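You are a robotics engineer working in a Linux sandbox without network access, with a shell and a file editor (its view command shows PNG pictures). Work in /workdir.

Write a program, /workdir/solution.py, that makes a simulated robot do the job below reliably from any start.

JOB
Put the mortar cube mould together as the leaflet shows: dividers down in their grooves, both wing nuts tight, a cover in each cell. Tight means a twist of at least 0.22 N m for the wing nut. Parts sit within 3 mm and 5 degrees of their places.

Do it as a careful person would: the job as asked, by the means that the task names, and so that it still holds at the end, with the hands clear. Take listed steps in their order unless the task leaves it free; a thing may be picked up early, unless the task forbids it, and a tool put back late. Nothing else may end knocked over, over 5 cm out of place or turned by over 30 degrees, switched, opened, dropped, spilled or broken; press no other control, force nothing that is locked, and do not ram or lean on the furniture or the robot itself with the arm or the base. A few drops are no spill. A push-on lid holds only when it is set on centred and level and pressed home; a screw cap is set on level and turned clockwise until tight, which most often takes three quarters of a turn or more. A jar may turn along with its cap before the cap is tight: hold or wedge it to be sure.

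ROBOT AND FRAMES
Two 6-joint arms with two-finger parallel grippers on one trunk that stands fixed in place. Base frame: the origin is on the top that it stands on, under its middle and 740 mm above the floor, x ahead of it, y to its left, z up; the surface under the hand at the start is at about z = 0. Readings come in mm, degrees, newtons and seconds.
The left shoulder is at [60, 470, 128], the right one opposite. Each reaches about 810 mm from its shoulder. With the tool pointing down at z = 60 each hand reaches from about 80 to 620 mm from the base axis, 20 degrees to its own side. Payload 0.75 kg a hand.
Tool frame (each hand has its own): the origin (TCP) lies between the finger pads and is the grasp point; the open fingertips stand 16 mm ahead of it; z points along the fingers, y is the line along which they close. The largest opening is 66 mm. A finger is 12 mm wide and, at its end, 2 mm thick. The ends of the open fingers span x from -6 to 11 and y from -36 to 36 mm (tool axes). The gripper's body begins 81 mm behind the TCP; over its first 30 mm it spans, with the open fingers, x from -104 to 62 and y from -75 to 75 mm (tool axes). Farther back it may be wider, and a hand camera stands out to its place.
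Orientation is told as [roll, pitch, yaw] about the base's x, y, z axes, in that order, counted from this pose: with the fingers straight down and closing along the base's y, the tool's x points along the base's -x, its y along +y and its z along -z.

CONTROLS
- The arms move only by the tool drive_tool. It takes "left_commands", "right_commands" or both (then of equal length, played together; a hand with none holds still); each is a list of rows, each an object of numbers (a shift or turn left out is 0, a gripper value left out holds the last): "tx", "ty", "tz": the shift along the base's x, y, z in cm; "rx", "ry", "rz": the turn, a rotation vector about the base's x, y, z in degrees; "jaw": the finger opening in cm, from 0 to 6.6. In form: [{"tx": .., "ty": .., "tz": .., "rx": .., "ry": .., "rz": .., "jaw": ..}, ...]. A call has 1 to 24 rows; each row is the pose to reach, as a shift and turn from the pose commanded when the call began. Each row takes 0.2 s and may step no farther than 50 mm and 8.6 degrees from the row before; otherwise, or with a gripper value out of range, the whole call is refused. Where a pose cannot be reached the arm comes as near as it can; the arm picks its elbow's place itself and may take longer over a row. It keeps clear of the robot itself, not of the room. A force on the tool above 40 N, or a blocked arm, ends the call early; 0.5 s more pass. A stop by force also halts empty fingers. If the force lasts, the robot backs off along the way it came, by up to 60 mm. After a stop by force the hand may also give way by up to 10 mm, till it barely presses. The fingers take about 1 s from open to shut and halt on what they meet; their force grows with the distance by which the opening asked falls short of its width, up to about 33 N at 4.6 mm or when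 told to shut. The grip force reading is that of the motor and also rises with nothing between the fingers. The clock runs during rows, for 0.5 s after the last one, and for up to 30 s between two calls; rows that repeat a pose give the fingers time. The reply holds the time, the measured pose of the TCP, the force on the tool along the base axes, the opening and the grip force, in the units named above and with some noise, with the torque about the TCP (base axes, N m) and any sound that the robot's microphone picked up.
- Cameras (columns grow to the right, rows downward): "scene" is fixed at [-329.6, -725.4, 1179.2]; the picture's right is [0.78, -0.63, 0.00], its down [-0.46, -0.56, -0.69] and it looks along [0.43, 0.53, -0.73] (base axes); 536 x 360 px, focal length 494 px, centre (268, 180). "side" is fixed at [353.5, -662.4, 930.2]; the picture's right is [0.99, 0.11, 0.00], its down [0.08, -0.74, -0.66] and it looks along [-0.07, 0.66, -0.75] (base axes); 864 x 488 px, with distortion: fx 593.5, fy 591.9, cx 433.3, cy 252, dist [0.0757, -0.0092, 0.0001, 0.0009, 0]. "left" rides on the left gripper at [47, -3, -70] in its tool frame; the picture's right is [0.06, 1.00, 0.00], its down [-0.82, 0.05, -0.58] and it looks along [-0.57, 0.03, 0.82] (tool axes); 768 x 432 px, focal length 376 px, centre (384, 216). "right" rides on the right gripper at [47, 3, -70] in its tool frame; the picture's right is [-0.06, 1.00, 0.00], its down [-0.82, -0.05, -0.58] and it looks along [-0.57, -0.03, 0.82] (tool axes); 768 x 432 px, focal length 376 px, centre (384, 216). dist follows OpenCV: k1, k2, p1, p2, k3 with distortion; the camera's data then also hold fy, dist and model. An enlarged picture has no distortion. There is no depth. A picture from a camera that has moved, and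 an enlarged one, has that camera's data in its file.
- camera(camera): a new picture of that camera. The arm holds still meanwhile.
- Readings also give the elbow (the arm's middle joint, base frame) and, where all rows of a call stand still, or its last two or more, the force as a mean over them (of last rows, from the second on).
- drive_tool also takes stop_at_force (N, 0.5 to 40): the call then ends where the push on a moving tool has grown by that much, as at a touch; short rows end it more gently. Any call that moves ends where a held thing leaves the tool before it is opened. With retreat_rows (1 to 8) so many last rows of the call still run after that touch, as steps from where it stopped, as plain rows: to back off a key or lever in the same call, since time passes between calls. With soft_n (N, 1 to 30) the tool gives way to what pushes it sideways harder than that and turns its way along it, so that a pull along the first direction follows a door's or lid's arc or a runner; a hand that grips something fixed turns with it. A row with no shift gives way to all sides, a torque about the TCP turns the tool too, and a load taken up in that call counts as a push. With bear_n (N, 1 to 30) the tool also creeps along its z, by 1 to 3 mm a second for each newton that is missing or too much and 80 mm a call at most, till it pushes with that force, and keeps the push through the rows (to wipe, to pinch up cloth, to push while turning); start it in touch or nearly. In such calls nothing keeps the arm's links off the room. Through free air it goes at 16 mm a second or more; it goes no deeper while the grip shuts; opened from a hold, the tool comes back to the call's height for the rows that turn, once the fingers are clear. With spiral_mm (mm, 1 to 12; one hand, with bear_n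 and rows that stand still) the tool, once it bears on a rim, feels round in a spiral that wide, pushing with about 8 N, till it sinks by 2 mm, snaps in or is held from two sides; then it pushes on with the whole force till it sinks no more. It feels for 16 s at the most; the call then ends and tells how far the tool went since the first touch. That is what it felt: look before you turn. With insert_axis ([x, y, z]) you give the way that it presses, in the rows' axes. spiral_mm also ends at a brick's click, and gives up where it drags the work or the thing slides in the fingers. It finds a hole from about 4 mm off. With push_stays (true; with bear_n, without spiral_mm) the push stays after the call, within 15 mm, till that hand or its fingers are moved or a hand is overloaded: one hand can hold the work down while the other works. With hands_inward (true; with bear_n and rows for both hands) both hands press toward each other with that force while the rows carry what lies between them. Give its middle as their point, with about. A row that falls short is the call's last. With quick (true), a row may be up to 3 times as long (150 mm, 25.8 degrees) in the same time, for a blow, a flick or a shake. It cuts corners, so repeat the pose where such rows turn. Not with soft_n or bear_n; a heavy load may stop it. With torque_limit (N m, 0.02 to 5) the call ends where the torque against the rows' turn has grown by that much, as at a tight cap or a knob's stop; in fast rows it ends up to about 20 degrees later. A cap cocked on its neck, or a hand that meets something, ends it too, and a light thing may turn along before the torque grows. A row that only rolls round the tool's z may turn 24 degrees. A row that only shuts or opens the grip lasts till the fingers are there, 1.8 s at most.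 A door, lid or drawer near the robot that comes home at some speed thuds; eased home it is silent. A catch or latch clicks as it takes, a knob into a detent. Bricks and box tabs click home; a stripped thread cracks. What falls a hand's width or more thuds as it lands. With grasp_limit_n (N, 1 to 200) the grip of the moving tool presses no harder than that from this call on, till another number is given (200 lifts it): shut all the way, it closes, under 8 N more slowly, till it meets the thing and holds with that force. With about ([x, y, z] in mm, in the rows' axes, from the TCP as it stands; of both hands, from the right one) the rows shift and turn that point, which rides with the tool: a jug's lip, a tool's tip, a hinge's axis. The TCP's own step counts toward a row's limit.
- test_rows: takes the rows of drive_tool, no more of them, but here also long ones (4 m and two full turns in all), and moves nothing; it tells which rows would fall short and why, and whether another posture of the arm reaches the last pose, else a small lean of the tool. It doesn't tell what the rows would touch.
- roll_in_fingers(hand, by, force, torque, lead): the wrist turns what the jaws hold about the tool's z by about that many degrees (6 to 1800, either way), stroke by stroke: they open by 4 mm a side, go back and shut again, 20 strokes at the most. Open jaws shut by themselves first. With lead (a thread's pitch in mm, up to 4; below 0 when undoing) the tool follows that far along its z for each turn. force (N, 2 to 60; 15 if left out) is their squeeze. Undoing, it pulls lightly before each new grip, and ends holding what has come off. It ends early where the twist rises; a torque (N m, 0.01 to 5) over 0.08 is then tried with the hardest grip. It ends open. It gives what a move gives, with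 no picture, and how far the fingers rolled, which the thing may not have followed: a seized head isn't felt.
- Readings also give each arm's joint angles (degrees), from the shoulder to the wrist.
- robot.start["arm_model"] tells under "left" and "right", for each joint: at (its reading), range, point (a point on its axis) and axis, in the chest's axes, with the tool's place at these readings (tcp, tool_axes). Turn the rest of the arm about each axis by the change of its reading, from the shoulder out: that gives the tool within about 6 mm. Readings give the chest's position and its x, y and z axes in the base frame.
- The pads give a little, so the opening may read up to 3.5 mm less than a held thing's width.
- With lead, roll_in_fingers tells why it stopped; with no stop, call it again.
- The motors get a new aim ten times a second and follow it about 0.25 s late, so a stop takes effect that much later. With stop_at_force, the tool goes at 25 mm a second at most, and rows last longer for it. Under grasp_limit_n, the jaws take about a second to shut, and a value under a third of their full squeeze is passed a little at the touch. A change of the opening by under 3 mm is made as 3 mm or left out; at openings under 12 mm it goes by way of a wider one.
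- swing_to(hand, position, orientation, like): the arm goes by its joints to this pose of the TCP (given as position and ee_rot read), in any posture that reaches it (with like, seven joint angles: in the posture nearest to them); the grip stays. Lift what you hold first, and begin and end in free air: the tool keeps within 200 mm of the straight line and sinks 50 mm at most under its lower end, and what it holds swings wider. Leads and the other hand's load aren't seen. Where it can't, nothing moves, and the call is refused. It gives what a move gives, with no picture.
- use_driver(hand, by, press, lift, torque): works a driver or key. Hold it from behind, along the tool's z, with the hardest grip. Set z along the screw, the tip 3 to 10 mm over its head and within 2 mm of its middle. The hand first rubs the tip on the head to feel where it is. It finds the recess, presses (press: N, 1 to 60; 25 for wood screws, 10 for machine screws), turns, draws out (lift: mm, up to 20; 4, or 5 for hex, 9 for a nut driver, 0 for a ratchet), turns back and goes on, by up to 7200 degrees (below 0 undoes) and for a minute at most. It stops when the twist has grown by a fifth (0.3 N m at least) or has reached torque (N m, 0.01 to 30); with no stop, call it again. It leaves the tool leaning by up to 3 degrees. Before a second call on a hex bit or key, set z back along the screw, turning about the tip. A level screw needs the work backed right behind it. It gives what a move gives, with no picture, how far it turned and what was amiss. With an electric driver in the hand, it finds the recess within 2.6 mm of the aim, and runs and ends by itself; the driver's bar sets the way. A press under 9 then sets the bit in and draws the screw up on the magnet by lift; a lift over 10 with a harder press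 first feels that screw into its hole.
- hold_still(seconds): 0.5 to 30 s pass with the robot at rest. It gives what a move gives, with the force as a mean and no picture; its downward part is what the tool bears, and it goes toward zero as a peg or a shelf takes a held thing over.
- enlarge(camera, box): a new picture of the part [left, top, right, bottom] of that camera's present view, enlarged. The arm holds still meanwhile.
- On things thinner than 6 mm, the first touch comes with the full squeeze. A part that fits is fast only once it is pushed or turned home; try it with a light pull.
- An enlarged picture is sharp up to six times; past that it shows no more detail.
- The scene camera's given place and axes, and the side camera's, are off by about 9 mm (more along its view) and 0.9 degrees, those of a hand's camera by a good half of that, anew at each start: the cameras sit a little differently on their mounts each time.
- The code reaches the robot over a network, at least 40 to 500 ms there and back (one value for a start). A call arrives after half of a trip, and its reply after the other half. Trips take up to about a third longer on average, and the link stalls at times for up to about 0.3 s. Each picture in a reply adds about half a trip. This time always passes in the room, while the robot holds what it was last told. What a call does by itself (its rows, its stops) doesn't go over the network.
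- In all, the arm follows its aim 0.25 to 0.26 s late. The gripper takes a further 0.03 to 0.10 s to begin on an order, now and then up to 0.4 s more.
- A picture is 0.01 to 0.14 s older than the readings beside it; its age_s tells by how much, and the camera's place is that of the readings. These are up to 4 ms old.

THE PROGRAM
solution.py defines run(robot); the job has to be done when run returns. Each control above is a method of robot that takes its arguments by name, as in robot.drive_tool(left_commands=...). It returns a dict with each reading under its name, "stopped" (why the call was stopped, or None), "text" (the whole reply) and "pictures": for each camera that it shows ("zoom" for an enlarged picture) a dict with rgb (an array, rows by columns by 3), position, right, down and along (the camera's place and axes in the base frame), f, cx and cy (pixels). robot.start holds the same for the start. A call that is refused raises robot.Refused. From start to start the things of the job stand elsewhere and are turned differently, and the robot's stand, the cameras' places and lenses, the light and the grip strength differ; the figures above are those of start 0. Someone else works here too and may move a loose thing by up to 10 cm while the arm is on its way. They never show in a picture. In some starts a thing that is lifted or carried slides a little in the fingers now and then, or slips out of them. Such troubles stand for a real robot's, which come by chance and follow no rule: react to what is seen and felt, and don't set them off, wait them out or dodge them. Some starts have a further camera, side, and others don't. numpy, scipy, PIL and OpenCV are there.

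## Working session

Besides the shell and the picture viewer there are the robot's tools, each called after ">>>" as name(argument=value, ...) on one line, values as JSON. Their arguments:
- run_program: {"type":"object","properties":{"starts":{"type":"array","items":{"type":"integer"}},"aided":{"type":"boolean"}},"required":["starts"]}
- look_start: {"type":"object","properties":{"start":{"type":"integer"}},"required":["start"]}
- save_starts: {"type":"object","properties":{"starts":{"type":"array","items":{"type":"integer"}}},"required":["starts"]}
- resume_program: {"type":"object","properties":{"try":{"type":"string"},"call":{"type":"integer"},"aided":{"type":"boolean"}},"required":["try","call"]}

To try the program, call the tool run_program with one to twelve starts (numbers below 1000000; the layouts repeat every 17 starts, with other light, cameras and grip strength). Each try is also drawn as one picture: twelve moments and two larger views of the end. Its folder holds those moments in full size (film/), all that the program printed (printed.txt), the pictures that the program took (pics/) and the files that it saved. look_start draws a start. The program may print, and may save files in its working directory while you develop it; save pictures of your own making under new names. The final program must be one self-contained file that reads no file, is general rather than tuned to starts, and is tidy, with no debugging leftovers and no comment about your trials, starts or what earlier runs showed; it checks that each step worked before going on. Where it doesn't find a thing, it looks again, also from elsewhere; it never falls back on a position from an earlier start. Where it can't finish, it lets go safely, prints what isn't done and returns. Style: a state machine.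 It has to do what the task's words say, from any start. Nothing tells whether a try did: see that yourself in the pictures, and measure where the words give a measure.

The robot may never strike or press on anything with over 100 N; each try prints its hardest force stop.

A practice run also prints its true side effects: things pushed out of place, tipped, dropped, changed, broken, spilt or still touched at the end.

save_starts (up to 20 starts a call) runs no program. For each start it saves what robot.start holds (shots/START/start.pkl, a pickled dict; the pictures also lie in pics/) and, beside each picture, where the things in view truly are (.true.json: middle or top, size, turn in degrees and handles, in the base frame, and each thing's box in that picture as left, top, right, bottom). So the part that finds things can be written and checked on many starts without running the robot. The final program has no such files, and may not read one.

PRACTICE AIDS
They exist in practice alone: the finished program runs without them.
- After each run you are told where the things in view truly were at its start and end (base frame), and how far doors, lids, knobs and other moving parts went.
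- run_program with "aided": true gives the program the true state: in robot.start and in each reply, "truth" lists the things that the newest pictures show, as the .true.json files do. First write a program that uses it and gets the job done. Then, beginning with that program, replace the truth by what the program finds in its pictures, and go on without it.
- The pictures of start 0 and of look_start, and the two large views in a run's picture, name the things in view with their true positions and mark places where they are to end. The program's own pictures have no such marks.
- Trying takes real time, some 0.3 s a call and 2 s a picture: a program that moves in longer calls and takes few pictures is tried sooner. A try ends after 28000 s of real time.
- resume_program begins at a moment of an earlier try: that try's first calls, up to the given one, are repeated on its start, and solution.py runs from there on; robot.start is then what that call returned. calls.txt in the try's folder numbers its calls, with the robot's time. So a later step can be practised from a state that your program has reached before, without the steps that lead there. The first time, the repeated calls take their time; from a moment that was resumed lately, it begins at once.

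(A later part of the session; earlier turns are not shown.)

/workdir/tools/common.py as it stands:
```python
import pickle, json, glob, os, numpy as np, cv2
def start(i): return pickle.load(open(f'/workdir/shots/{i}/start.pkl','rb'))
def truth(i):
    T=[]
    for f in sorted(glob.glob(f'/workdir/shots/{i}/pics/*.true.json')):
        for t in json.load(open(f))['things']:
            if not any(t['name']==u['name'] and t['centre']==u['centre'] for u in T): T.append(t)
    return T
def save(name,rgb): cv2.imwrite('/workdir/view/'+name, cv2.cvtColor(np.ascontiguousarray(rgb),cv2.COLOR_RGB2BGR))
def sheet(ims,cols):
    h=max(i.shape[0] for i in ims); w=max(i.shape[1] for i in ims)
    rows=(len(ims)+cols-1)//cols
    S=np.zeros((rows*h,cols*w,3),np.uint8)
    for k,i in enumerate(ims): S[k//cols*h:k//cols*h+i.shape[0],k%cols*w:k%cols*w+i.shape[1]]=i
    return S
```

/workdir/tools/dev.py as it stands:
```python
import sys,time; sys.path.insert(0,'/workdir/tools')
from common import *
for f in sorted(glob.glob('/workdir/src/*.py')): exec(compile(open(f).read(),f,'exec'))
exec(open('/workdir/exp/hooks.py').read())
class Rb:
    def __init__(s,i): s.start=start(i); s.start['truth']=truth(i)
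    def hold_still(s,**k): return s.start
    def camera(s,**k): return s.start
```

```bash
cd /workdir; cat src/g_plan.py; cat src/b_parts.py
```

```text
# ---------------------------------------------------------------- how to take a part and where to put it

PAD = np.array([4.0, 0, 8])
APPROACH = 45.0


class Grip:
    """A way to hold a part: the hand's pose in the part's frame, and the width between the pads.

    The open hand may come with a lean, which the part takes on as the fingers shut.
    """

    def __init__(self, point, closing, along, width, slack, back=0.0, cost=0.0, lean=0.0):
        R = np.c_[np.cross(closing, along), closing, along]
        self.T, self.coming = (frame(point, R @ spin(X, a)) @ frame(-PAD - back * Z) for a in (0, lean))
        self.width, self.opening, self.cost = width, min(width + slack, FULL_OPENING), cost


def grips_of(shape):
    def family(point, closing, width, slack, tilt, along=-Z, cost=0.0, leans=(), **more):
        """Grips that close either way along a line, with the hand tilted about it by up to so many degrees."""
        ways = [(slack, 0, cost), (8, 0, cost + 1.5)] + [(slack, lean, cost + 1.5) for lean in leans]
        grips = [Grip(point, side * closing, spin(closing, a) @ along, width, play, cost=price, lean=lean, **more)
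                 for side in (1, -1) for a in range(-tilt, tilt + 1, 10) for play, lean, price in ways]
        return [g for g in grips if Body(PALM, g.T).distance(Body(shape, UPRIGHT)) > 0]

    def around(*more, **named):
        return [g for closing in spin(Z, range(0, 180, 30)) @ X for g in family(more[0], closing, *more[1:], **named)]

    def across_height(point, width, slack, alongs, **more):
        return [g for along in alongs for g in family(point, Z, width, slack, 40, along, cost=2, **more)]

    if shape is WALL:
        return family((0, 0, 34), Y, 14, 16, 50, leans=(-10, 10)) + across_height((0, 0, 25), 50, 16, (Y, -Y))
    if shape is DIVIDER:
        return (family((0, 0, 28), X, 6, 13, 60) + family((0, 0, 39), X, 6, 13, 50, cost=1.5)
                + family((0, 0, 30), Y, 57, 9, 130, cost=2) + family((0, 0, 41), Y, 57, 9, 40, cost=2.5)
                + across_height((0, 0, 25), 50, 14, (X, -X)))
    if shape is COLLAR:
        return [g for side in (-1, 1) for g in family((0, side * 31.45, 12), Y, 4, 16, 50)]
    if shape is SPACER:
        return around((0, 0, 12), 22, 16, 120)
    if shape is COVER:
        return around((0, 0, 31), 20, 18, 90) + [g for closing in (X, Y) for g in family((0, 0, 8), closing, 53, 12, 180, cost=3)]
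    return family((0, 0, 19), X, 44, 14, 150, back=2.5) + across_height((0, 0, 6.5), 13, 14, (Y, -Y), back=4, leans=(-29, 29))


GRIPS = {shape: grips_of(shape) for shape in (WALL, DIVIDER, COLLAR, SPACER, COVER, NUT)}


class Seat:
    """Where a part is to go: its poses that count as right, and how far below its entry it rests.

    From the height guided on down, the part slides home by itself; the fingers may let it go early where they
    would be in the way, and must where they would make it bind. A seat between parts shifts with their play.
    """

    def __init__(self, shape, poses, depth, guided=0.0, on=None, between=()):
        self.shape, self.poses, self.depth, self.guided = shape, np.array(poses), depth, guided
        self.on, self.between = on, between
        self.early = (24 if shape is COLLAR else 0, max(guided - 4, 0)) if on else (0, Planner.RISE)

    def places(self):
        play = sum(part.pose.T[:3, 3] * [1, 1, 0] / len(self.between) for part in self.between)
        return self.on.T @ shifted(self.poses, play) if self.on else self.poses

    def takes(self, part):
        """Count the part as fitted if it stands here, and tell whether it does."""
        T = inv(self.on.T) @ part.T
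        pose = min(self.poses, key=lambda pose: abs(wrap(yaw_of(T) - yaw_of(pose))))
        off = step_between(*(each @ frame(self.shape.middle) for each in (pose, T)))
        twist = abs(off[5]) if self.shape not in (SPACER, NUT) else 0
        right = not part.lost and norm(off[:2]) < 3 and abs(off[2]) < 2.5 and norm(off[3:5]) < 4.5 and twist < 5
        part.seat = self if right else None
        if right:
            part.put(self.on.T @ flat(*carry(T, self.shape.middle)[:2], yaw_of(T), pose[2, 3]), flatly(0.3, 0.3), self.on)
        return right


def leaflet_steps(plate, walls):
    """The seats on the plate, step by step."""
    def seats(shape, places, z, top, guided, step, between=()):
        return [Seat(shape, [flat(x, 0, yaw, z) for yaw in range(0, 360, step)], top - z, guided, plate.pose, between)
                for x in places]

    studs = (STUD_X, -STUD_X)
    return [[Seat(WALL, [flat(0, y, yaw, PLATE_TOP)], PIN_TOP - PLATE_TOP, 5, plate.pose)
             for y, yaw in ((PIN_Y, 0), (-PIN_Y, 180))],
            seats(DIVIDER, GROOVES, PLATE_TOP, WALL_TOP, 28, 180, walls),
            seats(COLLAR, [0], WALL_TOP, STUD_TOP, 30.5, 180),
            seats(SPACER, studs, LUG_TOP, STUD_TOP, 16, 15),
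            seats(NUT, studs, THREAD_TOP, THREAD_TOP + 2, 2.5, 15),
            seats(COVER, CELLS, WALL_TOP - PLUG, WALL_TOP + 20, 3.5, 90, walls)]


class Move:
    """One carry: the arm and the grip that take a part to one of a seat's poses.

    The hand takes it so many mm higher (rise) and lets it go so many mm higher (early) for the fingers to have room.
    """

    def __init__(self, cost, part, arm, grip, seat, number, rise, early):
        self.cost, self.part, self.arm, self.grip = cost, part, arm, grip
        self.seat, self.number, self.rise, self.early = seat, number, rise, early

    @property
    def place(self):
        return self.seat.places()[self.number]

    @property
    def off(self):
        """Where the part is, from its place along the base's axes."""
        return self.part.T[:3, 3] - self.place[:3, 3]

    @property
    def foot(self):
        """How high the corners of the part's foot are over its place."""
        points = self.part.shape.points
        return carry(inv(self.place) @ self.part.T, points[points[:, 2] < 0.1])[:, 2]

    @property
    def hold(self):
        """The hand's pose in the part's frame."""
        return inv(self.part.T) @ self.arm.hand.T

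    def taking(self, back=0.0):
        return shifted(self.part.T @ self.grip.coming @ frame(-Z * back), Z * self.rise)

    def setting(self, height, aside=(0, 0)):
        """The hand's pose that has the part so high over its place."""
        return shifted(self.place, np.r_[aside, height]) @ (self.hold if self.arm.held else self.grip.T)

    def in_reach(self, bench):
        taking = self.arm.held or bench.reaches(self.arm, [self.taking(APPROACH), self.taking()])
        return taking and bench.reaches(self.arm, [self.setting(self.seat.depth + 12), self.setting(self.early)])


class Planner:
    """Chooses how a part gets to a seat with the most room, if need be by way of free spots on the table.

    Its costs are arrays by arm, pose and grip, and infinite for what cannot be done.
    """

    RELAY, RISE = 4.0, 10.5

    def __init__(self, bench, part, carry=None):
        """With carry, the Move that has the part in hand, it goes on from the hold that the hand has."""
        self.bench, self.part, self.terrain = bench, part, bench.terrain(but=part)
        self.grips = list(GRIPS[part.shape])
        if carry:
            self.grips.append(copy.copy(carry.grip))
            self.grips[-1].T, self.grips[-1].cost = carry.hold, np.inf
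        self.openings, self.costs = np.array([(g.opening, g.cost) for g in self.grips]).T
        self.holds, self.comings = np.array([(g.T, g.coming) for g in self.grips]).swapaxes(0, 1)
        if carry:
            self.start, self.rises = np.full((2, 1, len(self.grips)), np.inf), np.zeros((1, len(self.grips)))
            self.start[bench.arms.index(carry.arm), 0, -1] = 0
        else:
            self.start, self.rises = self.taking(part.T[None])

    def batches(self, poses, holds, wanted):
        """For each opening: the numbers of the poses and grips that leave the hand steep enough, and its poses there."""
        steep = (poses[:, 2] @ holds[:, :, 2].T < -0.45) & wanted
        for opening in set(self.openings):
            pose, grip = np.nonzero(steep & (self.openings == opening))
            if len(pose):
                yield opening, pose, grip, poses[pose] @ holds[grip]

    def strain(self, hands, opening):
        """The cost, by arm and column, of the open hand being at the poses in all these rows."""
        hands = np.array(hands)
        costs = np.array([arm.strain(arm.joints(hands)).max(0) for arm in self.bench.arms])
        for hand in hands:
            chosen = np.isfinite(costs).any(0)
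            fingers, palm = self.terrain.hand_room(hand[chosen], opening)
            cramped = ((3 / fingers.clip(1)) ** 2 + (12 / palm.clip(1)) ** 2) / len(hands)
            costs[:, chosen] += np.where((fingers < 1) | (palm < 4), np.inf, cramped)
        return costs + (np.degrees(np.arccos(-hands[0, :, 2, 2].clip(-1, 1))) / 35) ** 2

    def taking(self, poses):
        """The costs of taking the part from these poses, and how far the hand is raised for it."""
        costs, rises = np.full((2, len(poses), len(self.grips)), np.inf), np.zeros((len(poses), len(self.grips)))
        for opening, pose, grip, hands in self.batches(poses, self.comings, np.isfinite(self.costs)):
            rise = self.terrain.rise(hands, opening)
            pose, grip, hands, rise = (column[rise < self.RISE] for column in (pose, grip, hands, rise))
            hands, rises[pose, grip] = shifted(hands, np.outer(rise, Z)), np.maximum(rise - 1, 0)
            costs[:, pose, grip] = self.strain([hands @ frame(-Z * back) for back in (0, 20, APPROACH)], opening) + (rise / 5) ** 2
        return self.costs + costs, rises

    def early(self, seat, hands, opening):
        rise = self.terrain.rise(hands, opening)
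        return np.clip(rise + 3 * (rise > 0), *seat.early)

    def setting(self, seat, wanted=True):
        costs = np.full((2, len(seat.poses), len(self.grips)), np.inf)
        for opening, pose, grip, hands in self.batches(seat.places(), self.holds, wanted):
            early = self.early(seat, hands, opening)
            low, high = shifted(hands, np.outer(early, Z)), shifted(hands, Z * (seat.depth + 8))
            fall = (early - seat.early[0]) / (12 if seat.on else 1)
            costs[:, pose, grip] = self.strain([low, high, low @ frame(-Z * 30)], opening) + fall
        return costs

    def spots(self, rests):
        """A seat made of these rests at places on the table that are well clear of everything."""
        shape = self.part.shape
        x, y = np.mgrid[190:470:20, -230:340:20].reshape(2, -1)
        points, skin = np.c_[x, y, 0 * x], np.vstack([shape.points, shape.skin[::3]])
        points = points[np.all([norm((points - arm.shoulder)[:, :2], axis=1) > 290 for arm in self.bench.arms], 0)]
        poses = frame(points)[:, None] @ frame(R=spin(Z, np.arange(0, 360, 30)))

        def free(poses, rest):
            return self.terrain.room(poses, carry(rest, skin) * [1, 1, 0])[0] >= 12

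        ring = np.vstack([r * spin(Z, np.arange(0, 360, 15)) @ X + Z * r / 2 for r in (25, 50, 80, 110)])
        openness = sum(self.terrain.room(frame(points), piece)[0] for piece in np.split(ring, 16))
        worth, chosen = np.where(free(poses, UPRIGHT).any(1), openness - norm(points - [280, 0, 0], axis=1) / 5, -np.inf), []
        for _ in range(4):
            best = np.argmax(worth)
            if np.isfinite(worth[best]):
                chosen += [T @ rest for rest in rests for T in poses[best][free(poses[best], rest)]]
            worth[norm(points - points[best], axis=1) < 90] = -np.inf
        return Seat(shape, chosen, 6 + shape.radius / 4)

    def options(self, seats, rests):
        """Seats that the part may go to next, with the costs from there on; rests are those allowed on the way."""
        options = [(seat, self.setting(seat, bool(rests) or np.isfinite(self.start).any(0))) for seat in seats]
        if rests and len((spots := self.spots(rests)).poses):
            by_spot = setting = self.setting(spots)
            if seats:
                retaking = self.taking(np.array([settled(spots.shape, T)[0] for T in spots.poses]))[0]
                onward = np.min([costs.min(1, keepdims=True) for _, costs in options], 0)
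                for _ in range(3):
                    by_spot = setting + self.RELAY + (retaking + onward).min((0, 2))[:, None]
                    onward = np.minimum(onward, by_spot.min(1, keepdims=True))
            options.append((spots, by_spot))
        return options

    def moves(self, seats, rests):
        """The cheapest few Moves toward these seats; with no seats, just to the table."""
        moves = []
        for seat, costs in self.options(seats, rests):
            costs = costs + self.start
            for index in np.argsort(costs, None)[:40]:
                arm, number, grip = np.unravel_index(index, costs.shape)
                if np.isfinite(costs.flat[index]):
                    early = self.early(seat, seat.places()[[number]] @ self.holds[grip], self.openings[grip])[0]
                    moves.append(Move(costs.flat[index], self.part, self.bench.arms[arm], self.grips[grip], seat, number,
                                      self.rises[0, grip], early))
        return moves

# ---------------------------------------------------------------- the kit and the gripper (mm, N)

PLATE_TOP, PIN_TOP, STUD_TOP = 14.0, 27.5, 97.0
STUD_X, PIN_X, PIN_Y = 126.0, 99.0, 32.0
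GROOVES, CELLS = (-84.0, -28.0, 28.0, 84.0), (-56.0, 0.0, 56.0)
WALL_TOP = PLATE_TOP + 50
LUG_TOP = WALL_TOP + 6
SPACER_TOP = LUG_TOP + 20
RACK_FLOOR, RACK_SLOTS = 6.0, (-54.0, -18.0, 18.0, 54.0)
PLUG = 6.0
THREAD_TOP, PITCH = 96.7, 1.25


def plate_shape():
    s = Shape("plate", "grey", period=180)
    s.box((-144.6, -54.6, 0), (144.6, 54.6, PLATE_TOP))
    for a in (-1, 1):
        s.cone(a * STUD_X, 0, PLATE_TOP, 3.95, STUD_TOP - 2, 3.95)
        s.cone(a * STUD_X, 0, STUD_TOP - 2, 3.95, STUD_TOP, 3.1, seen=False)
        s.rim(a * STUD_X, 0, STUD_TOP, 3.1)
        for y in (-PIN_Y, PIN_Y):
            s.cone(a * PIN_X, y, PLATE_TOP, 2.85, PIN_TOP - 3.5, 2.85)
            s.cone(a * PIN_X, y, PIN_TOP - 3.5, 2.85, PIN_TOP, 1.2)
            s.rim(a * PIN_X, y, PIN_TOP, 1.2)
            s.rim(a * PIN_X, y, PLATE_TOP, 2.85, hollow=True)
    return s.finish()


def wall_shape():
    """Its grooves are on its -y side."""
    s = Shape("wall", "grey", 3.8)
    half, thick, groove, floor = 108, 6.95, 3.6, -3.05
    face = [(-half, -thick)]
    for x in GROOVES:
        face += [(x - groove, -thick), (x - groove, floor), (x + groove, floor), (x + groove, -thick)]
    face += [(half, -thick)]
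    s.outline([(x, y, 50) for x, y in face + [(half, thick), (-half, thick)]], Z, 50)
    s.block((-half, floor, 0), (half, thick, 50))
    for (x0, _), (x1, _) in zip(face[::4], face[1::4]):
        s.block((x0, -thick, 0), (x1, 0, 50))
    for x in (-PIN_X, PIN_X):
        s.rim(x, 0, 50, 3.5, bore=True)
    return s.finish()


def divider_shape():
    s = Shape("divider", "brass", 1.0, 180)
    s.box((-2.85, -28.35, 0), (2.85, 28.35, 50))
    return s.finish()


def collar_shape():
    s = Shape("collar", "blue", 1.5, 180)
    (x0, y0), (x1, y1), top, lug = (85.6, 29.5), (89.45, 33.4), 19.8, 5.8
    s.outline([(-x1, -y1, top), (x1, -y1, top), (x1, y1, top), (-x1, y1, top)], Z, top)
    s.outline([(-x0, -y0, top), (-x0, y0, top), (x0, y0, top), (x0, -y0, top)], Z, top)
    for a in (-1, 1):
        s.block((-x1, a * y0, 0), (x1, a * y1, top))
        s.block((a * x0, -y1, 0), (a * x1, y1, top))
        s.box((a * x1, -a * 18, 0), (a * 141, a * 18, lug), skip=(3,))
        s.rim(a * STUD_X, 0, lug, 4.8, bore=True)
        s.edge((a * x1, -18, lug), (a * x1, 18, lug), Z, a * X, hollow=True)
    return s.finish()


def spacer_shape():
    s = Shape("spacer", "dark", 0.2, 0)
    s.cone(0, 0, 0, 11, 20, 11)
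    for z, up in ((0, -1), (20, 1)):
        s.rim(0, 0, z, 11, up)
        s.rim(0, 0, z, 4.4, up, bore=True)
    return s.finish()


def nut_shape():
    """Its wings stand out along x."""
    s = Shape("wing nut", "grey", 0.3, 180)
    s.cone(0, 0, 0, 9.05, 12.35, 9.05)
    for z, up in ((0, -1), (12.35, 1)):
        s.rim(0, 0, z, 9.05, up)
        s.rim(0, 0, z, 4.25, up, bore=True)
    for a in (-1, 1):
        wing = np.array([(a * x, -a * 2.1, z) for x, z in
                         ((8.85, 3), (15.1, 5.75), (21.85, 14.5), (21.8, 24), (14.1, 24), (7.5, 12.35))])
        s.outline(wing, -a * Y, 4.2, skip=(5,))
        s.solids.append(Solid(np.vstack([wing, wing * [1, -1, 1]])))
    return s.finish()


def cover_shape():
    s = Shape("cover", "orange", 0.4, 90)
    s.box((-23.3, -23.3, 0), (23.3, 23.3, PLUG))
    s.box((-26.7, -26.7, PLUG), (26.7, 26.7, 9.7))
    s.cone(0, 0, 9.7, 8.5, 21, 8.5)
    s.cone(0, 0, 24, 10.2, 38, 10.2)
    s.cone(0, 0, 21, 8.5, 40, 9.5, seen=False)
    s.rim(0, 0, 9.7, 8.5, hollow=True)
    s.rim(0, 0, 39.3, 9.5)
    return s.finish()


def rack_shape():
    s = Shape("rack", "wood", period=180)
    s.box((-70, -34.9, 0), (70, 34.9, 5.5))
    ends = [-70] + [x + a * 4 for x in RACK_SLOTS for a in (-1, 1)] + [70]
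    for x0, x1 in zip(ends[::2], ends[1::2]):
        s.box((x0, -34.9, 5.5), (x1, 34.9, 15.5), back=False)
    return s.finish()


def finger_shape(side):
    """In the tool's axes, with its pad at y = 0."""
    s = Shape("finger", "dark")
    front, back, heel, tip, knuckle = np.array(
        [(9, 0, 16), (-0.7, 0, 16), (-23.2, 6.1, -45), (9.1, 1.9, 16), (18.4, 21.5, -30)]) * [1, side, 1]
    s.edge(front, back, -side * Y, Z)
    s.edge(back, heel, -side * Y, -X)
    s.edge(tip, tip + 0.8 * (knuckle - tip), X, side * Y + 0.3 * Z)
    rest = np.array([(-0.7, 1.9, 16), (-23.2, 28, -45), (18, 2, -45), (18, 28, -45)]) * [1, side, 1]
    s.solids.append(Solid(np.vstack([front, back, heel, tip, knuckle, rest])))
    s.block((-23, side * 5, -78), (23, side * 43, -37))
    return s.finish()


def palm_shape():
    s = Shape("palm", "dark")
    s.block((-26, -76, -115), (31, 76, -74))
    s.block((-35, -62, -110), (-26, 62, -72))
    s.block((-106, -24, -150), (-26, 24, -82))
    s.block((31, -16, -92), (63, 16, -58))
    s.block((-36, -40, -235), (36, 40, -115))
    return s.finish(13)


def leaflet_shape():
    """Its foot runs along y, and it leans back along x."""
    s = Shape("leaflet", "white")
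    up, half = np.array([152, 0, 262.5]), 213.3 * Y
    s.outline([half, -half, up - half, up + half], unit(np.cross(up, Y)), 2, back=False)
    for share in np.arange(0, 1, 0.05):
        low, high = share * up, (share + 0.05) * up
        s.solids.append(Solid([p + side * half for p in (low, high, low + 4 * X, high + 4 * X) for side in (-1, 1)]))
    s.solids.append(Solid([p + side * half for p in (4 * X, 190 * X, 40 * Z + 190 * X, 40 * Z + 25 * X) for side in (-1, 1)]))
    return s.finish(40)


def stand_shape():
    """The robot's post, which leans back, and the feet of its arms."""
    s = Shape("stand", "dark")
    s.cone(0, 0, 0, 55, 100, 45, seen=False)
    s.solids.append(Solid(np.vstack([corners((x - 30, -30, z), (x + 30, 30, z)) for x, z in ((-10, 100), (-220, 850))])))
    for y in (-470, 470):
        s.cone(60, y, 0, 110, 15, 110, seen=False)
        s.cone(60, y, 0, 65, 170, 65, seen=False)
    return s.finish(200)


def limb_shape(length):
    s = Shape("limb", "dark")
    s.block((-45, -45, -40), (45, 45, length + 45))
    return s.finish(200)


def block_shape(low, high):
    s = Shape("block", "dark")
    s.block(low, high)
    return s.finish(500)


PLATE, WALL, DIVIDER, COLLAR = plate_shape(), wall_shape(), divider_shape(), collar_shape()
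SPACER, NUT, COVER, RACK = spacer_shape(), nut_shape(), cover_shape(), rack_shape()
FINGERS, PALM, LIMB = {side: finger_shape(side) for side in (-1, 1)}, palm_shape(), limb_shape(303)
LEAFLET, STAND = leaflet_shape(), stand_shape()
KIT = {PLATE: 1, COLLAR: 1, COVER: 3, RACK: 1, WALL: 2, NUT: 2, SPACER: 2, DIVIDER: 4}
REVERSIBLE = (WALL, DIVIDER, SPACER)
UPRIGHT = np.eye(4)


def lying(shape, tilts, rolls):
    """Poses of a part that touches the table, rolled about its own z and then tilted about x by these angles."""
    turns = [spin(X, tilt) @ spin(Z, roll) for tilt in tilts for roll in rolls]
    return [frame((0, -R[1] @ shape.middle, -np.min(shape.points @ R[2])), R) for R in turns]


QUARTERS = (0, 90, 180, 270)
# How a part may be found at first, how else it can come to rest, and from which leans it falls upright.
LAID_OUT = {shape: [UPRIGHT] for shape in KIT} | {NUT: [UPRIGHT] + lying(NUT, [90], [0])}
FALLEN = {WALL: lying(WALL, [90], QUARTERS), DIVIDER: lying(DIVIDER, [90], QUARTERS),
          SPACER: lying(SPACER, [90], range(0, 360, 30)),
          COVER: lying(COVER, [120], QUARTERS) + lying(COVER, [180], [0]),
          NUT: lying(NUT, [90], (15, 165, 195, 345)) + lying(NUT, [119], (0, 180))}
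LEANING = {COVER: lying(COVER, (20, 40), QUARTERS), NUT: lying(NUT, (20, 33), (0, 180))}


def rests_of(shape):
    return LAID_OUT[shape] + FALLEN.get(shape, [])


def unlike(shape, poses):
    """Those of the poses that don't merely repeat another by the shape's symmetry."""
    return [T for T in poses if (np.degrees(np.arctan2(*T[2, :2].round(6) + 0.0)) + 0.1) % 360 < max(shape.period, 1)]


def tumbles_of(shape):
    """A coarse grid of all the ways in which a part may lie across other things."""
    poses = [UPRIGHT]
    for tilt in np.arange(22.5, 91 if shape in REVERSIBLE else 181, 22.5):
        poses += lying(shape, [tilt], np.linspace(0, 360, 4 * round(4 * np.sin(np.radians(tilt))) or 1, endpoint=False))
    return [T for T in unlike(shape, poses) if np.max(carry(T, shape.points)[:, 2]) < 140]


def settled(shape, T):
    """The pose that a part takes when it is let go at T on the table, and the rest that it is then in."""
    rest = max(rests_of(shape), key=lambda rest: rest[2, :3] @ T[2, :3])
    return flat(*carry(T, shape.middle)[:2], yaw_of(T @ inv(rest))) @ rest, rest
```

```bash
cd /workdir; cat tools/t36.py tools/t37.py tools/rl.py; cat exp/dbg.py exp/hooks.py; ls exp runs | head -100 | tr '\n' ' '
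```

```text
# replay of a seek look with rummage: t36.py run n
from rl import *
from common import sheet
run=sys.argv[1]; ims=[]
for n in map(int,sys.argv[2:]):
    b,arm,part,doubt,scene,state=look_at(run,n); p=[p for p in b.missing() if p.handled][0]
    view=b.look(arm,part,doubt); print('lost at',v(p.middle),p.shape.name)
    _f=Fit.__init__; R=[]
    def f(self,views,*a,**k):
        B=views[0].bodies[0]; T0=B.T; _f(self,views,*a,**k)
        R.append((self,views,B)); print(' ',v(carry(T0,B.shape.middle),0),v(T0[2,:3]),'->',v(B.middle,0),v(B.T[2,:3],2),'yaw %.0f'%yaw_of(B.T),v([*self.support(),self.weakest([B])],2),b.fits_in(B))
    Fit.__init__=f; t0=time.time(); b.rummage(view,p); Fit.__init__=_f; print(p.lost,v(p.middle),'%.0fs'%(time.time()-t0))
    fit,views,B=max(R,key=lambda r:(r[0].support()[0]-.5)*r[0].support()[1])
    ims+=[cv2.resize(draw(fit,x)[...,::-1],(768,450)) for x in views]
cv2.imwrite('../view/a.png',sheet(ims,2))
from rl import *
for n in (184,188):
    b,arm,part,doubt,scene,state=look_at('049_start149',n); p=[p for p in b.missing() if p.handled][0]
    view=b.look(arm,part,doubt); view.bodies=[q for q in b.kit if not q.lost and q.shape is WALL]
    s=Search(view,p.middle[:2]-100,p.middle[:2]+100)
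    for h in (4,12,20,45):
      for rest in lying(WALL,[90],[0,180]):
        pat=Pattern([(WALL,shifted(rest,Z*(h)))],360); best=max((cv2.minMaxLoc(s.scores(pat,y))[1::2]+(y,) for y in pat.yaws))
        print(n,h,v(rest[2,:3]),'%.2f'%best[0],s.low+2*np.array(best[1]),round(best[2]))
    px=view.project(np.array([[250,16,22.],[262,50,25],[240,-20,19]]))[0].astype(int)
    for u,w in px: r,g,bl=np.log(view.rgb[w,u]+3.)-s.table; print(view.rgb[w,u],v([(r+g+bl)/3,r-bl,r-g],2))
from rp import *
import json,os,re
def picture(run,n):
    calls=[int(l.split()[0]) for l in open(run+'/calls.txt') if l.split()[3] in('camera','enlarge')]
    f=sorted((f for f in glob.glob(run+'/pics/*.json') if '/000_' not in f),key=lambda f:int(f.split('/')[-1].split('_')[0]))[calls.index(n)]; p=json.load(open(f)); p['rgb']=cv2.imread(f[:-4]+'png')[...,::-1].copy(); return f.split('_')[-1][:-5],p
class Replay:
    def __init__(s,run,n): s.run,s.n=run,n
    def camera(s,**k):
        s.n+=1; name,p=picture(s.run,s.n); return {'pictures':{name:p}}
    enlarge=camera
def look_at(run,n):
    run=glob.glob('/workdir/runs/'+run)[0]
    b,arm,part,doubt,scene,state=Up(open('%s/looks/%04d.pkl'%(run,n),'rb')).load()
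    b.robot=Replay(run,n); return b,arm,part,doubt,scene,state
def v(x,n=1): return '['+' '.join('%.*f'%(n,a) for a in np.ravel(x))+']'
import sys, traceback, os
LOGF=open('log.txt','w',buffering=1); NOW=dict(t=0,n=0,truth=None,fit=None,state='x')
def log(*a): print('%4d %6.1f'%(NOW['n'],NOW['t']),*a,file=LOGF)
_print=print
def print(*a,**k):
    if 'file' in k: return _print(*a,**k)
    log('**',*a)
    NOW['said']=NOW.get('said',0)+(not str(a[0]).startswith('a '))
    if not str(a[0]).startswith('a ') and (NOW['said']<6 or str(a[0])[:3] in('The','Not')): _print('%d'%NOW['t'],str(a[0])[:60])
def v(x,n=1): return '['+' '.join('%.*f'%(n,a) for a in np.ravel(x))+']'
class Spy:
    def __init__(s,r): s.r=r; s.Refused=r.Refused; s.start=r.start
    def __getattr__(s,name):
        def f(**k):
            NOW['n']+=1
            r=getattr(s.r,name)(**k); NOW['t']=r.get('time_s',NOW['t'])
            if r.get('truth'): NOW['truth']=r['truth']
            if r['stopped']: log('STOP',name,r['stopped'])
            if name=='test_rows' and 'short' in r['text']: log('   test',r['text'][:200])
            extra=[l for l in r['text'].split('\n') if not re.match(r'(left_|right_|chest|time_s|left joints|right joints)',l)]
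            extra=[l for l in extra if not l.startswith('stop')]
            if name in('drive_tool','hold_still') and extra: log('   text',extra)
            return r
        return f
_fit=Fit.__init__
def fit_init(self,*a,**k):
    _fit(self,*a,**k); NOW['fit']=self; NOW['fits']=NOW.get('fits',0)+1
Fit.__init__=fit_init
def true_of(part):
    c=carry(part.T,part.shape.middle); L=[t for t in NOW['truth'] or () if KIND.get(t['name']) is part.shape]
    if not L: return ''
    t=min(L,key=lambda t:norm(c-t['centre'])); return 'truth %s yaw %s tilt %s (me %s %.0f)'%(t['centre'],t.get('yaw'),t.get('tilt'),v(c,0),yaw_of(part.T))
_look=Bench.look
def look(self,arm,part=None,doubt=None,scene=False):
    h=arm.T; was=part.pose.T if part else None; NOW['fits']=0; lost={p:p.lost for p in self.kit}; t0=time.process_time()
    os.makedirs('looks',exist_ok=True); NOW['small']=True; dump((self,arm,part,doubt,scene,NOW['state']),None,'looks/%04d.pkl'%NOW['n']); NOW['small']=False; n0=NOW['n']
    view=_look(self,arm,part,doubt,scene); f=NOW['fit']; fits=NOW['fits']; pickle.dump(NOW['truth'],open('looks/%04d.tru'%n0,'wb'))
    views=[view]+[x for x in {id(e.view):e.view for e in f.edges}.values() if x is not view]; f=Fit(views,[],1); NOW['fits']=fits
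    snap(NOW['state'],f,views)
    s='  look#%d x%d %s hand %s sup %s %.1fs'%(COUNT[0],NOW['fits'],arm.name[0],v(step_between(h,arm.T)),v(f.support(),2),time.process_time()-t0)
    if part: s+=' | %s %s sup %s gap %.1f %s'%(part.shape.name,v(step_between(was,part.pose.T)),v([*f.support([part]),f.weakest([part])],2),arm.gap,true_of(part))
    log(s)
    for p in self.kit:
        if p.lost!=lost[p]: log('   LOST' if p.lost else '   BACK',p.shape.name,v(p.T[:3,3],0),v(f.support(self.group(p)),2))
    return view
Bench.look=look
_disc=Bench.discover
def discover(self,view,far=False,**k):
    m=self.missing(); t0=time.process_time(); _disc(self,view,far,**k)
    if m:
        log('  discover %.1fs'%(time.process_time()-t0),[(p.shape.name,v(p.T[:3,3],0)) for p in m if not p.lost],'missing',[p.shape.name for p in self.missing()],v(self.leaflet.T[:2,3],0) if far and self.leaflet else '')
        if far: view.bodies=[p for p in self.kit if not p.lost]; snap('far',Fit([view],[],1),[view])
Bench.discover=discover
_al=Bench.align_scene
def align(self,views,free):
    T=self.overhead.T; _al(self,views,free); log('  scene',v(step_between(T,self.overhead.T),2),v(NOW['fit'].support(),2))
Bench.align_scene=align
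_plan=Job.plan
def plan(self,*a):
    t0=time.process_time(); _plan(self,*a); m=self.move
    log('  plan %s %s at %s -> %s %s tilt %.0f/%.0f q3 %.0f/%.0f cost %.1f early %d %.1fs'%(m.part.shape.name,m.arm.name,v(m.part.T[:3,3],0),'seat' if m.seat.on else 'SPOT',v(m.place[:3,3],0),angle(m.taking()[:3,2],-Z),angle(m.setting(0)[:3,2],-Z),m.arm.joints(m.taking())[2],m.arm.joints(m.setting(0))[2],m.cost,m.early,time.process_time()-t0))
Job.plan=plan
_lower=Job.lower
def lower(self,aside):
    log('  entry',v(step_between(self.move.place,self.move.part.T))); r=_lower(self,aside); log('  lower',r,v(step_between(self.move.place,self.move.part.T)),'F',v(self.move.arm.force)); return r
Job.lower=lower
_slide=Arm.slide
def slide(self,T,*a,**k):
    q0,g=self.q,self.joints(T); _slide(self,T,*a,**k)
    if NOW['state']=='insert': log('     slide',v(-self.miss(T)[0]),'dq',v(g-q0,2),'err',v(self.q-g,2),'F',v(self.force,0),'' if k.get('free',True) else 'push')
Arm.slide=slide
_takes=Seat.takes
def takes(self,part):
    T=part.T; r=_takes(self,part); log('  takes',r,min((step_between(P,T) for P in self.places()),key=lambda o:abs(o[5])).round(1)); return r
Seat.takes=takes
_roll=Wrench.roll
def roll(self,end):
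    q=self.arm.q[5]; r=_roll(self,end); log('  roll %s tilt %.0f %.0f->%.0f of %.0f twist %.2f turned %.0f'%(self.arm.name[0],angle(self.axis,-Z),q,self.arm.q[5],end,self.arm.twist,self.turned),r); return r
Wrench.roll=roll
GLOBALS={id(x):k for k,x in list(globals().items()) if isinstance(x,Shape) or k=='UPRIGHT'}
class Pk(pickle.Pickler):
    def persistent_id(s,o):
        if isinstance(o,Spy): return 'robot'
        if NOW.get('small') and isinstance(o,np.ndarray) and o.size>100000: return ('img',o.shape)
        return GLOBALS.get(id(o))
class Up(pickle.Unpickler):
    def persistent_load(s,k): return NOW['robot'] if k=='robot' else globals()[k]
    def find_class(s,m,n): return globals()[n] if n in globals() and 'numpy' not in m else super().find_class(m,n)
import types
def dump(job,name,path=None):
    mod=sys.modules.setdefault(Job.__module__,types.ModuleType(Job.__module__))
    for k,x in list(globals().items()):
        if isinstance(x,type) and x.__module__==Job.__module__ and getattr(mod,k,None) is not x: setattr(mod,k,x)
    Pk(open(path or 'job_%04d_%s.pkl'%(NOW['n'],name),'wb')).dump(job)
def wrap_state(name):
    old=getattr(Job,name)
    def f(self):
        NOW['state']=name
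        if name in('choose','carry','insert') and not(name=='choose' and self.open_seats and self.open_seats[0].shape is COVER and not self.tight and NOW['n']%4):
            try: dump(self,name)
            except Exception as e: log('dump failed',repr(e))
        if name!='choose': log(name.upper())
        if UNTIL and UNTIL(self): return State.DONE
        return old(self)
    setattr(Job,name,f)
UNTIL=RESUME=None
for s_ in State:
    if s_ is not State.DONE: wrap_state(s_.name.lower())
_follow=Arm.follow
def follow(self,path,*a,**k):
    q=self.q
    try: _follow(self,path,*a,**k)
    except Trouble:
        log('   from',v(q),'to',v(path[-1]),'rows',len(path),'row4',v(path[min(3,len(path)-1)]),'now',v(self.q),'F',v(self.force)); raise
Arm.follow=follow
def run(robot):
    NOW['robot']=robot=Spy(robot)
    try:
        if not RESUME: return Job(robot).run()
        job=Up(open(RESUME,'rb')).load(); name=RESUME[:-4].split('_')[-1]; NOW['n']=int(RESUME.split('_')[-2])
        job.survey=lambda: (job.__dict__.pop('survey'),State[name.upper()])[1]
        job.run()
    except Exception: log(traceback.format_exc()); raise
_route=Bench.route
def route(self,arm,goal,jaw=None):
    q=arm.q
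    try: _route(self,arm,goal,jaw)
    finally:
        if np.abs(arm.q-goal).max()>2.5: log('   route from',v(q),'goal',v(goal),'now',v(arm.q),'F',v(arm.force))
Bench.route=route
import pickle, time
np.set_printoptions(precision=2,suppress=True,linewidth=200)
KIND={'mould plate':PLATE,'mould wall':WALL,'divider':DIVIDER,'filling collar':COLLAR,'spacer':SPACER,'wing nut':NUT,'cell cover':COVER,'slotted block':RACK}
def draw(fit,view,k=1):
    im=(255*(view.rgb/255.)**0.75).astype(np.uint8); im=cv2.resize(im,None,fx=k,fy=k,interpolation=cv2.INTER_CUBIC)
    for e in fit.edges:
        if e.view is view:
            p=view.project(carry(e.body.T,e.local))[0]
            for (u,v),m in zip(p,e.matches()): cv2.circle(im,(int((u+.5)*k*16-8),int((v+.5)*k*16-8)),14,(0,255,0) if m>.4 else (255,0,0),-1,cv2.LINE_AA,4)
    return im
def true_T(t):
    x,y,z=t['centre']
    if t['name']=='wing nut' and t['tilt']>45: return flat(x,y,t['yaw'],z)@frame(R=turn(X*90))@frame((0,0,-12))
    return flat(x,y,t['yaw'],t['foot_top_z'][0])
#HOOKS
COUNT=[0]; LOG=[]; CAMS={}
def snap(tag,fit,views=None):
    for v in views or {id(e.view):e.view for e in fit.edges}.values():
        COUNT[0]+=1; cv2.imwrite('%03d_%s.jpg'%(COUNT[0],tag),draw(fit,v)[...,::-1])
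def raw(robot,cam,tag,box=None):
    r=robot.enlarge(camera=cam,box=[float(b) for b in box]) if box is not None else robot.camera(camera=cam)
    p=list(r['pictures'].values())[0]; COUNT[0]+=1; cv2.imwrite('%03d_%s.jpg'%(COUNT[0],tag),(255*(p['rgb'][...,::-1]/255.)**.75).astype(np.uint8)); return p
def peek(robot,P,tag,k=6,cam='side'):
    c=CAMS.get(cam) or CAMS.setdefault(cam,robot.camera(camera=cam)['pictures'][cam]); d=np.array(P)-c['position']; z=d@c['along']; h,w=c['rgb'].shape[:2]
    u=np.clip(c['cx']+c['f']*(d@c['right'])/z,w/k/2,w-w/k/2); v=np.clip(c['cy']+c['f']*(d@c['down'])/z,h/k/2,h-h/k/2)
    return raw(robot,cam,tag,[u-w/k/2,v-h/k/2,u+w/k/2,v+h/k/2])
def from_truth(b,robot):
    for t in robot.start['truth']:
        if t['name'] in KIND:
            s=KIND[t['name']]; b.parts.append(Part(s,true_T(t),flatly(.5,.5),np.eye(4)))
    D=b.all(DIVIDER)
    if not b.all(RACK) and len(D)==4:
        c=np.mean([d.T[:3,3] for d in D],0); b.parts.append(Part(RACK,flat(c[0],c[1],yaw_of(D[0].T)),flatly(.5,.5)))
    b.fixtures+=[Body(LEAFLET,flat(540,100,0)),Body(block_shape((150,-1000,0),(560,-322,60)),np.eye(4)),Body(block_shape((-120,max(590,max(carry(p.T,p.shape.points)[:,1].max() for p in b.parts)+15),0),(900,900,900)),np.eye(4))]
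def calibrate(b,arms=None):
    plate=b.all(PLATE)[0].T[:3,3]
    for arm in arms or b.arms:
        f=b.find_camera(arm); print(arm.name,'mount',step_between(arm.mount.prior,arm.mount.T),arm.mount.doubt,np.array(f.support()))
        side=np.array([330,380,0.]) if arm.side>0 else np.array([350,-200,0.])
        for point,roll,dist,tilt in ((side,0,330,0),((plate+side)/2,-50,330,0),(plate,0,300,0),(plate,70,280,20),(side,140,280,0),(plate,-70,260,20),(side,-130,260,0)):
            T=b.gaze(arm,point,roll,dist,tilt)
            if arm.room(arm.joints(T))<0: print('skip'); continue
            b.travel(arm,T); t=time.time(); before=arm.T; f=b.look(arm,rounds=4)
            print(arm.name,'miss',step_between(T,before),'fix',step_between(before,arm.T),np.array(f.support()),'%.1fs'%(time.time()-t))
        b.park(arm)
SHAPES={s.name:s for s in KIND.values()}
def state(b):
    return dict(arms=[(a.calibration.errors,a.calibration.spread,a.calibration.sightings,a.mount.T,a.aim,a.jaw) for a in b.arms],over=b.overhead.T,
      parts=[(p.shape.name,p.T,p.rest,p.fitted) for p in b.parts])
def restore(b,s):
    for a,(e,sp,si,m,aim,jaw) in zip(b.arms,s['arms']):
        a.calibration.errors,a.calibration.spread,a.calibration.sightings=e,sp,si; a.mount.T=m; a.aim=aim; a.jaw=jaw; a.hand.T=a.T
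    b.overhead.T=s['over']
    for n,T,rest,fitted in s['parts']:
        b.parts.append(Part(SHAPES[n],T,flatly(.5,.5),rest)); b.parts[-1].fitted=fitted
    pl=b.all(PLATE)[0]
    for p in b.parts:
        if p.fitted: p.put(p.T,(.3,.3),pl.pose)
def keep(view):
    LOG.append(dict(pic=dict(rgb=view.rgb,f=view.f,cx=view.centre[0]+.5,cy=view.centre[1]+.5),T=view.T,bodies=[(x.shape.name,x.T) for x in view.bodies],screens=[(x.shape.name,x.T) for x in view.screens]))
exp: base.py dbg.py e1.py e10.py e11.py e12.py e13.py e14.py e15.py e16.py e17.py e18.py e19.py e2.py e20.py e21.py e22.py e23.py e3.py e4.py e5.py e6.py e7.py e8.py e9.py hooks.py kin.py skills.py until.py walk.py wig.py wr.py  runs: 002_start2 003_start2 005_start2 006_start2 006_start5 007_start2 007_start5 008_start2 009_start2 010_start2 011_start5 012_start2 013_start2 014_start2 015_start10 015_start14 015_start2 015_start5 016_start5 017_start2 018_start2 019_start2 020_start2 021_start2 022_start2 023_start2 024_start2 025_start2 026_start34 026_start35 027_start36 027_start38 027_start39 027_start41 027_start42 027_start44 027_start45 027_start48 027_start49 027_start50 028_start51 028_start53 029_start52 029_start53 029_start54 029_start55 030_start52 030_start55 030_start57 030_start62 031_start52 032_start52 033_start62 033_start68 033_start73 033_start75 033_start76 033_start77 033_start78 033_start80 033_start81 033_start82 033_start83 033_start84 034_start82 
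```

```bash
cd /workdir; for f in runs/0{3[3-9],4}*_start*/log.txt; do if grep -q "left the tool" $f; then echo "== $f $(tail -1 $f | cut -c1-70)"; grep -n -B12 "STOP.*left the tool" $f | grep -E "plan |STOP|GRASP|CARRY|INSERT|SET_DOWN" | cut -c1-150; fi; done 2>/dev/null | head -120
```

```text
== runs/033_start68/log.txt  930 1423.9 ** Not done: wing nut, cover, cover, cover, tightening the
535- 805 1212.0   plan wing nut left at [201 -63 9] -> seat [364 264 97] tilt 40/50 q3 101/108 cost 5.1 early 0 0.2s
540- 812 1221.2   plan wing nut left at [209 -62 9] -> seat [364 264 97] tilt 40/50 q3 99/117 cost 4.7 early 0 0.1s
543- 814 1222.9 GRASP
544- 823 1237.7 CARRY
546- 826 1237.7   plan wing nut left at [207 -61 33] -> seat [364 264 97] tilt 43/50 q3 103/110 cost 2.5 early 0 0.0s
547: 827 1241.1 STOP drive_tool stopped in row 8 (left hand): the held thing left the tool; the commanded pose is now the measured one
575- 887 1330.3   plan wing nut right at [161 -41 30] -> SPOT [190 90 3] tilt 32/40 q3 118/93 cost 7.4 early 0 3.5s
577- 891 1341.9 SET_DOWN
580- 900 1360.6   plan wing nut left at [191 91 0] -> seat [364 264 97] tilt 10/10 q3 110/99 cost 1.3 early 0 0.3s
583- 903 1367.3 GRASP
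584- 911 1380.9 CARRY
586- 914 1380.9   plan wing nut left at [192 92 23] -> seat [364 264 97] tilt 10/10 q3 108/100 cost 0.5 early 0 0.1s
587: 915 1384.5 STOP drive_tool stopped in row 9 (left hand): the held thing left the tool; the commanded pose is now the measured one
== runs/033_start76/log.txt 1003 1647.8 ** The mould is together.
44- 109  167.0   plan wall left at [421 47 0] -> seat [275 282 14] tilt 10/10 q3 67/126 cost 1.1 early 0 0.0s
47- 112  176.1 GRASP
48- 121  191.8 CARRY
50- 124  191.8   plan wall left at [423 46 25] -> seat [275 282 14] tilt 10/10 q3 62/125 cost 0.5 early 0 0.0s
51: 126  203.1 STOP drive_tool stopped in row 17 (left hand): the held thing left the tool; the commanded pose is now the measured one
== runs/038_start68/log.txt  418  675.8 ** Not done: wall, divider, divider, divider, divider, col
46- 115  167.6   plan wall left at [490 93 0] -> seat [396 138 14] tilt 10/10 q3 56/70 cost 1.5 early 0 0.0s
49- 118  175.1 GRASP
50- 125  187.0 CARRY
52- 128  187.0   plan wall left at [491 92 28] -> seat [396 138 14] tilt 10/10 q3 56/72 cost 0.6 early 0 0.0s
53: 129  190.6 STOP drive_tool stopped in row 9 (left hand): the held thing left the tool; the commanded pose is now the measured one
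== runs/038_start75/log.txt  923 1522.6 ** Not done: wing nut, cover, cover, cover, tightening the
51- 132  215.6   plan wall left at [415 9 0] -> seat [360 65 14] tilt 10/10 q3 52/59 cost 2.2 early 0 0.0s
54- 135  224.4 GRASP
55: 143  237.9 STOP drive_tool stopped in row 8 (left hand): the held thing left the tool; the commanded pose is now the measured one
468- 780 1273.7 GRASP
469- 785 1282.4 CARRY
471- 788 1282.4   plan wing nut right at [193 -162 32] -> SPOT [190 -162 9] tilt 17/1 q3 105/115 cost 9.4 early 0 5.5s
473- 791 1291.6 SET_DOWN
476- 798 1299.3   plan wing nut right at [186 -162 9] -> SPOT [190 -162 9] tilt 6/10 q3 116/110 cost 12.1 early 0 5.8s
479- 800 1307.2 GRASP
480: 807 1319.1 STOP drive_tool stopped in row 9 (right hand): the held thing left the tool; the commanded pose is now the measured one
== runs/038_start86/log.txt 1777 3758.5 ** Not done: divider, collar, spacer, spacer, wing nut, wi
76- 165  250.7   plan divider left at [364 307 6] -> seat [374 192 14] tilt 0/0 q3 122/103 cost 2.1 early 18 0.4s
79- 167  256.5 GRASP
80- 173  267.2 CARRY
82- 176  267.2   plan divider left at [365 307 29] -> seat [375 192 14] tilt 1/0 q3 119/103 cost 1.7 early 18 0.0s
83: 177  270.5 STOP drive_tool stopped in row 6 (left hand): the held thing left the tool; the commanded pose is now the measured one
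== runs/038_start89/log.txt  779 1307.6 ** Not done: wing nut, cover, cover, cover, tightening the
418- 752 1252.2   plan wing nut right at [258 -124 34] -> SPOT [258 -130 9] tilt 6/6 q3 99/113 cost 8.7 early 0 5.6s
420- 755 1261.6 SET_DOWN
423- 762 1269.4   plan wing nut right at [259 -132 9] -> SPOT [258 -130 9] tilt 6/10 q3 112/99 cost 11.2 early 0 5.6s
426- 764 1276.9 GRASP
427- 770 1286.9 CARRY
429- 773 1286.9   plan wing nut right at [259 -130 34] -> SPOT [258 -130 9] tilt 8/11 q3 111/99 cost 8.8 early 0 5.4s
430: 774 1295.2 STOP drive_tool stopped in row 7 (right hand): the held thing left the tool; the commanded pose is now the measured one
== runs/046_start120/log.txt 1133 2120.1 ** The mould is together.
288- 505  823.6   plan wing nut right at [231 -48 9] -> SPOT [316 -173 5] tilt 20/37 q3 68/92 cost 8.7 early 0 12.4s
291- 510  841.7 GRASP
292: 518  855.1 STOP drive_tool stopped in row 6 (right hand): the held thing left the tool; the commanded pose is now the measured one
298- 530  895.8   plan wing nut left at [230 152 10] -> SPOT [190 17 5] tilt 0/57 q3 114/131 cost 9.8 early 0 11.6s
301- 532  901.3 GRASP
302- 539  913.7 CARRY
304- 542  913.7   plan wing nut left at [233 153 32] -> SPOT [190 17 5] tilt 0/57 q3 113/132 cost 9.2 early 0 5.9s
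305: 543  924.1 STOP drive_tool stopped in row 12 (left hand): the held thing left the tool; the commanded pose is now the measured one
== runs/046_start128/log.txt 1288 2627.1 ** The mould is together.
392- 673 1196.6   plan wing nut right at [248 -78 9] -> seat [366 -84 97] tilt 50/40 q3 141/89 cost 5.4 early 0 0.1s
395- 676 1206.9 GRASP
396: 683 1221.9 STOP drive_tool stopped in row 7 (right hand): the held thing left the tool; the commanded pose is now the measured one
== runs/047_start150/log.txt 1045 1777.2 ** Not done: wing nut, cover, cover, cover, tightening the
521- 707 1107.7   plan wing nut left at [521 225 9] -> seat [353 51 97] tilt 40/50 q3 113/89 cost 4.4 early 0 0.2s
524- 710 1117.2 GRASP
525- 718 1131.7 CARRY
527- 721 1131.7   plan wing nut left at [520 226 32] -> seat [353 51 97] tilt 40/50 q3 112/89 cost 2.4 early 0 0.0s
528: 722 1135.5 STOP drive_tool stopped in row 8 (left hand): the held thing left the tool; the commanded pose is now the measured one
== runs/049_start148/log.txt 1210 2287.7 ** The mould is together.
27-  90  166.2   plan wall left at [238 161 0] -> seat [328 70 14] tilt 0/0 q3 115/81 cost 0.9 early 0 0.1s
30-  92  173.7 GRASP
31-  98  185.9 CARRY
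33- 101  185.9   plan wall left at [239 163 23] -> seat [328 70 14] tilt 0/0 q3 113/80 cost 0.5 early 0 0.0s
34: 102  190.4 STOP drive_tool stopped in row 6 (left hand): the held thing left the tool; the commanded pose is now the measured one
== runs/049_start149/log.txt  433  916.5 ** Not done: wall, divider, divider, divider, divider, col
66- 155  277.3 SET_DOWN
70- 167  307.9   plan wall left at [189 11 0] -> seat [383 62 14] tilt 10/10 q3 91/77 cost 1.3 early 0 0.2s
73- 169  313.7 GRASP
74- 174  323.8 CARRY
76- 177  323.8   plan wall left at [191 8 27] -> seat [383 62 14] tilt 10/10 q3 89/77 cost 0.5 early 0 0.0s
77: 178  328.1 STOP drive_tool stopped in row 7 (left hand): the held thing left the tool; the commanded pose is now the measured one
```

```bash
cd /workdir/tools; cat rp.py; cat sh.py; ls ../runs/049_start149/*.jpg | sed -n 30,60p | xargs -n1 basename | tr '\n' ' '; sed -n 77,100p ../runs/049_start149/log.txt | cut -c1-170
```

```text
from dev import *
import pickle
class Up(pickle.Unpickler):
    def persistent_load(s,k): return None if k=='robot' else np.zeros(k[1],np.uint8) if isinstance(k,tuple) else globals()[k]
    def find_class(s,m,n): return globals()[n] if n in globals() and 'numpy' not in m else super().find_class(m,n)
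def load(p): return Up(open(sorted(glob.glob('/workdir/runs/'+p))[-1],'rb')).load()
import sys,glob,cv2,numpy as np
from common import sheet
run=sys.argv[1]; cols=int(sys.argv[2]); W=int(sys.argv[3]); ims=[]
for n in sys.argv[4:]:
    f=sorted(glob.glob('/workdir/runs/%s*/%03d_*.jpg'%(run,int(n))))[0]; im=cv2.imread(f); im=cv2.resize(im,(W,int(W*im.shape[0]/im.shape[1])),interpolation=cv2.INTER_AREA)
    cv2.putText(im,f.split('/')[-1][:-4],(4,16),0,.55,(0,255,255),1); ims.append(im)
cv2.imwrite('/workdir/view/a.png',sheet(ims,cols))
030_check.jpg 031_reach.jpg 032_carry.jpg 033_carry.jpg 034_carry.jpg 035_carry.jpg 036_release.jpg 037_reach.jpg 038_carry.jpg 039_carry.jpg 040_seek.jpg 041_seek.jpg 042_reach.jpg 043_seek.jpg 044_reach.jpg 045_reach.jpg 046_seek.jpg 047_reach.jpg 048_reach.jpg 049_reach.jpg 050_reach.jpg 051_reach.jpg 052_reach.jpg 053_reach.jpg 054_reach.jpg 055_reach.jpg 056_reach.jpg 057_reach.jpg 058_reach.jpg 059_reach.jpg 060_reach.jpg  178  328.1 STOP drive_tool stopped in row 7 (left hand): the held thing left the tool; the commanded pose is now the measured one
 178  328.1    from [-70.1 23.3 89.2 -7.0 60.3 -124.8] to [-48.1 30.8 74.3 -6.3 67.6 -131.2] rows 12 row4 [-64.0 19.3 85.1 -6.8 68.4 -126.5] now [-57.7 20.6 81.5 -6.7 69.
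 178  328.1    route from [-70.1 23.3 89.2 -7.0 60.3 -124.8] goal [-48.1 30.8 74.3 -6.3 67.6 -131.2] now [-57.7 20.6 81.5 -6.7 69.8 -127.7] F [-5.6 8.0 -3.6]
 178  328.1 ** carry: the left hand was stopped: stopped in row 7 (left hand): the held thing left the tool; the commanded pose is now the measured one
 178  328.1 RECOVER
 181  331.9 SEEK
 185  339.5   look#40 x1 l hand [0.7 -0.5 1.3 -0.2 0.1 -0.0] sup [0.73 4474.53] 0.6s
 185  339.5    LOST spacer [247 -32 0] [0.10 156.07]
 186  339.5   discover 4.4s [('spacer', '[256 -71 0]')] missing ['wall'] 
 189  371.0   look#41 x1 l hand [-0.3 -0.1 -0.9 0.0 0.1 0.0] sup [0.71 2857.60] 0.6s
 190  371.0   discover 4.1s [('wall', '[449 -4 0]')] missing [] 
 190  371.0   takes False [  62.7   69.3  -14.    -0.    -0.  -177.9]
 192  371.0   plan wall left at [449 -4 0] -> seat [383 62 14] tilt 14/10 q3 48/52 cost 4.7 early 0 0.0s
 192  371.0 REACH
 196  407.7   look#42 x4 l hand [-0.7 -2.1 -1.2 -0.4 0.7 -0.7] sup [0.46 908.52] 1.0s | wall [-0.0 0.0 0.0 0.0 0.0 -0.0] sup [0.11 516.77 0.09] gap 29.9 
 196  407.7    LOST wall [449 -4 0] [0.11 516.77]
 196  407.7   discover 3.1s [] missing ['wall'] 
 196  407.7 ** reach: the wall is not where it was
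 196  407.7 RECOVER
 198  414.6 SEEK
 206  437.8   look#43 x1 r hand [0.6 -0.4 -1.1 -0.0 -0.1 0.0] sup [0.60 1890.39] 0.4s
 207  437.8   takes False [ 40.4 112.9  45.1  39.9   9.6   5.1]
 212  472.6   plan wall left at [494 15 59] -> seat [383 62 14] tilt 40/10 q3 61/75 cost 2.5 early 0 0.1s
 212  472.6 REACH
```

```bash
cd /workdir/tools; python sh.py 049_start149 2 700 40 41
```

```text
(no output)
```

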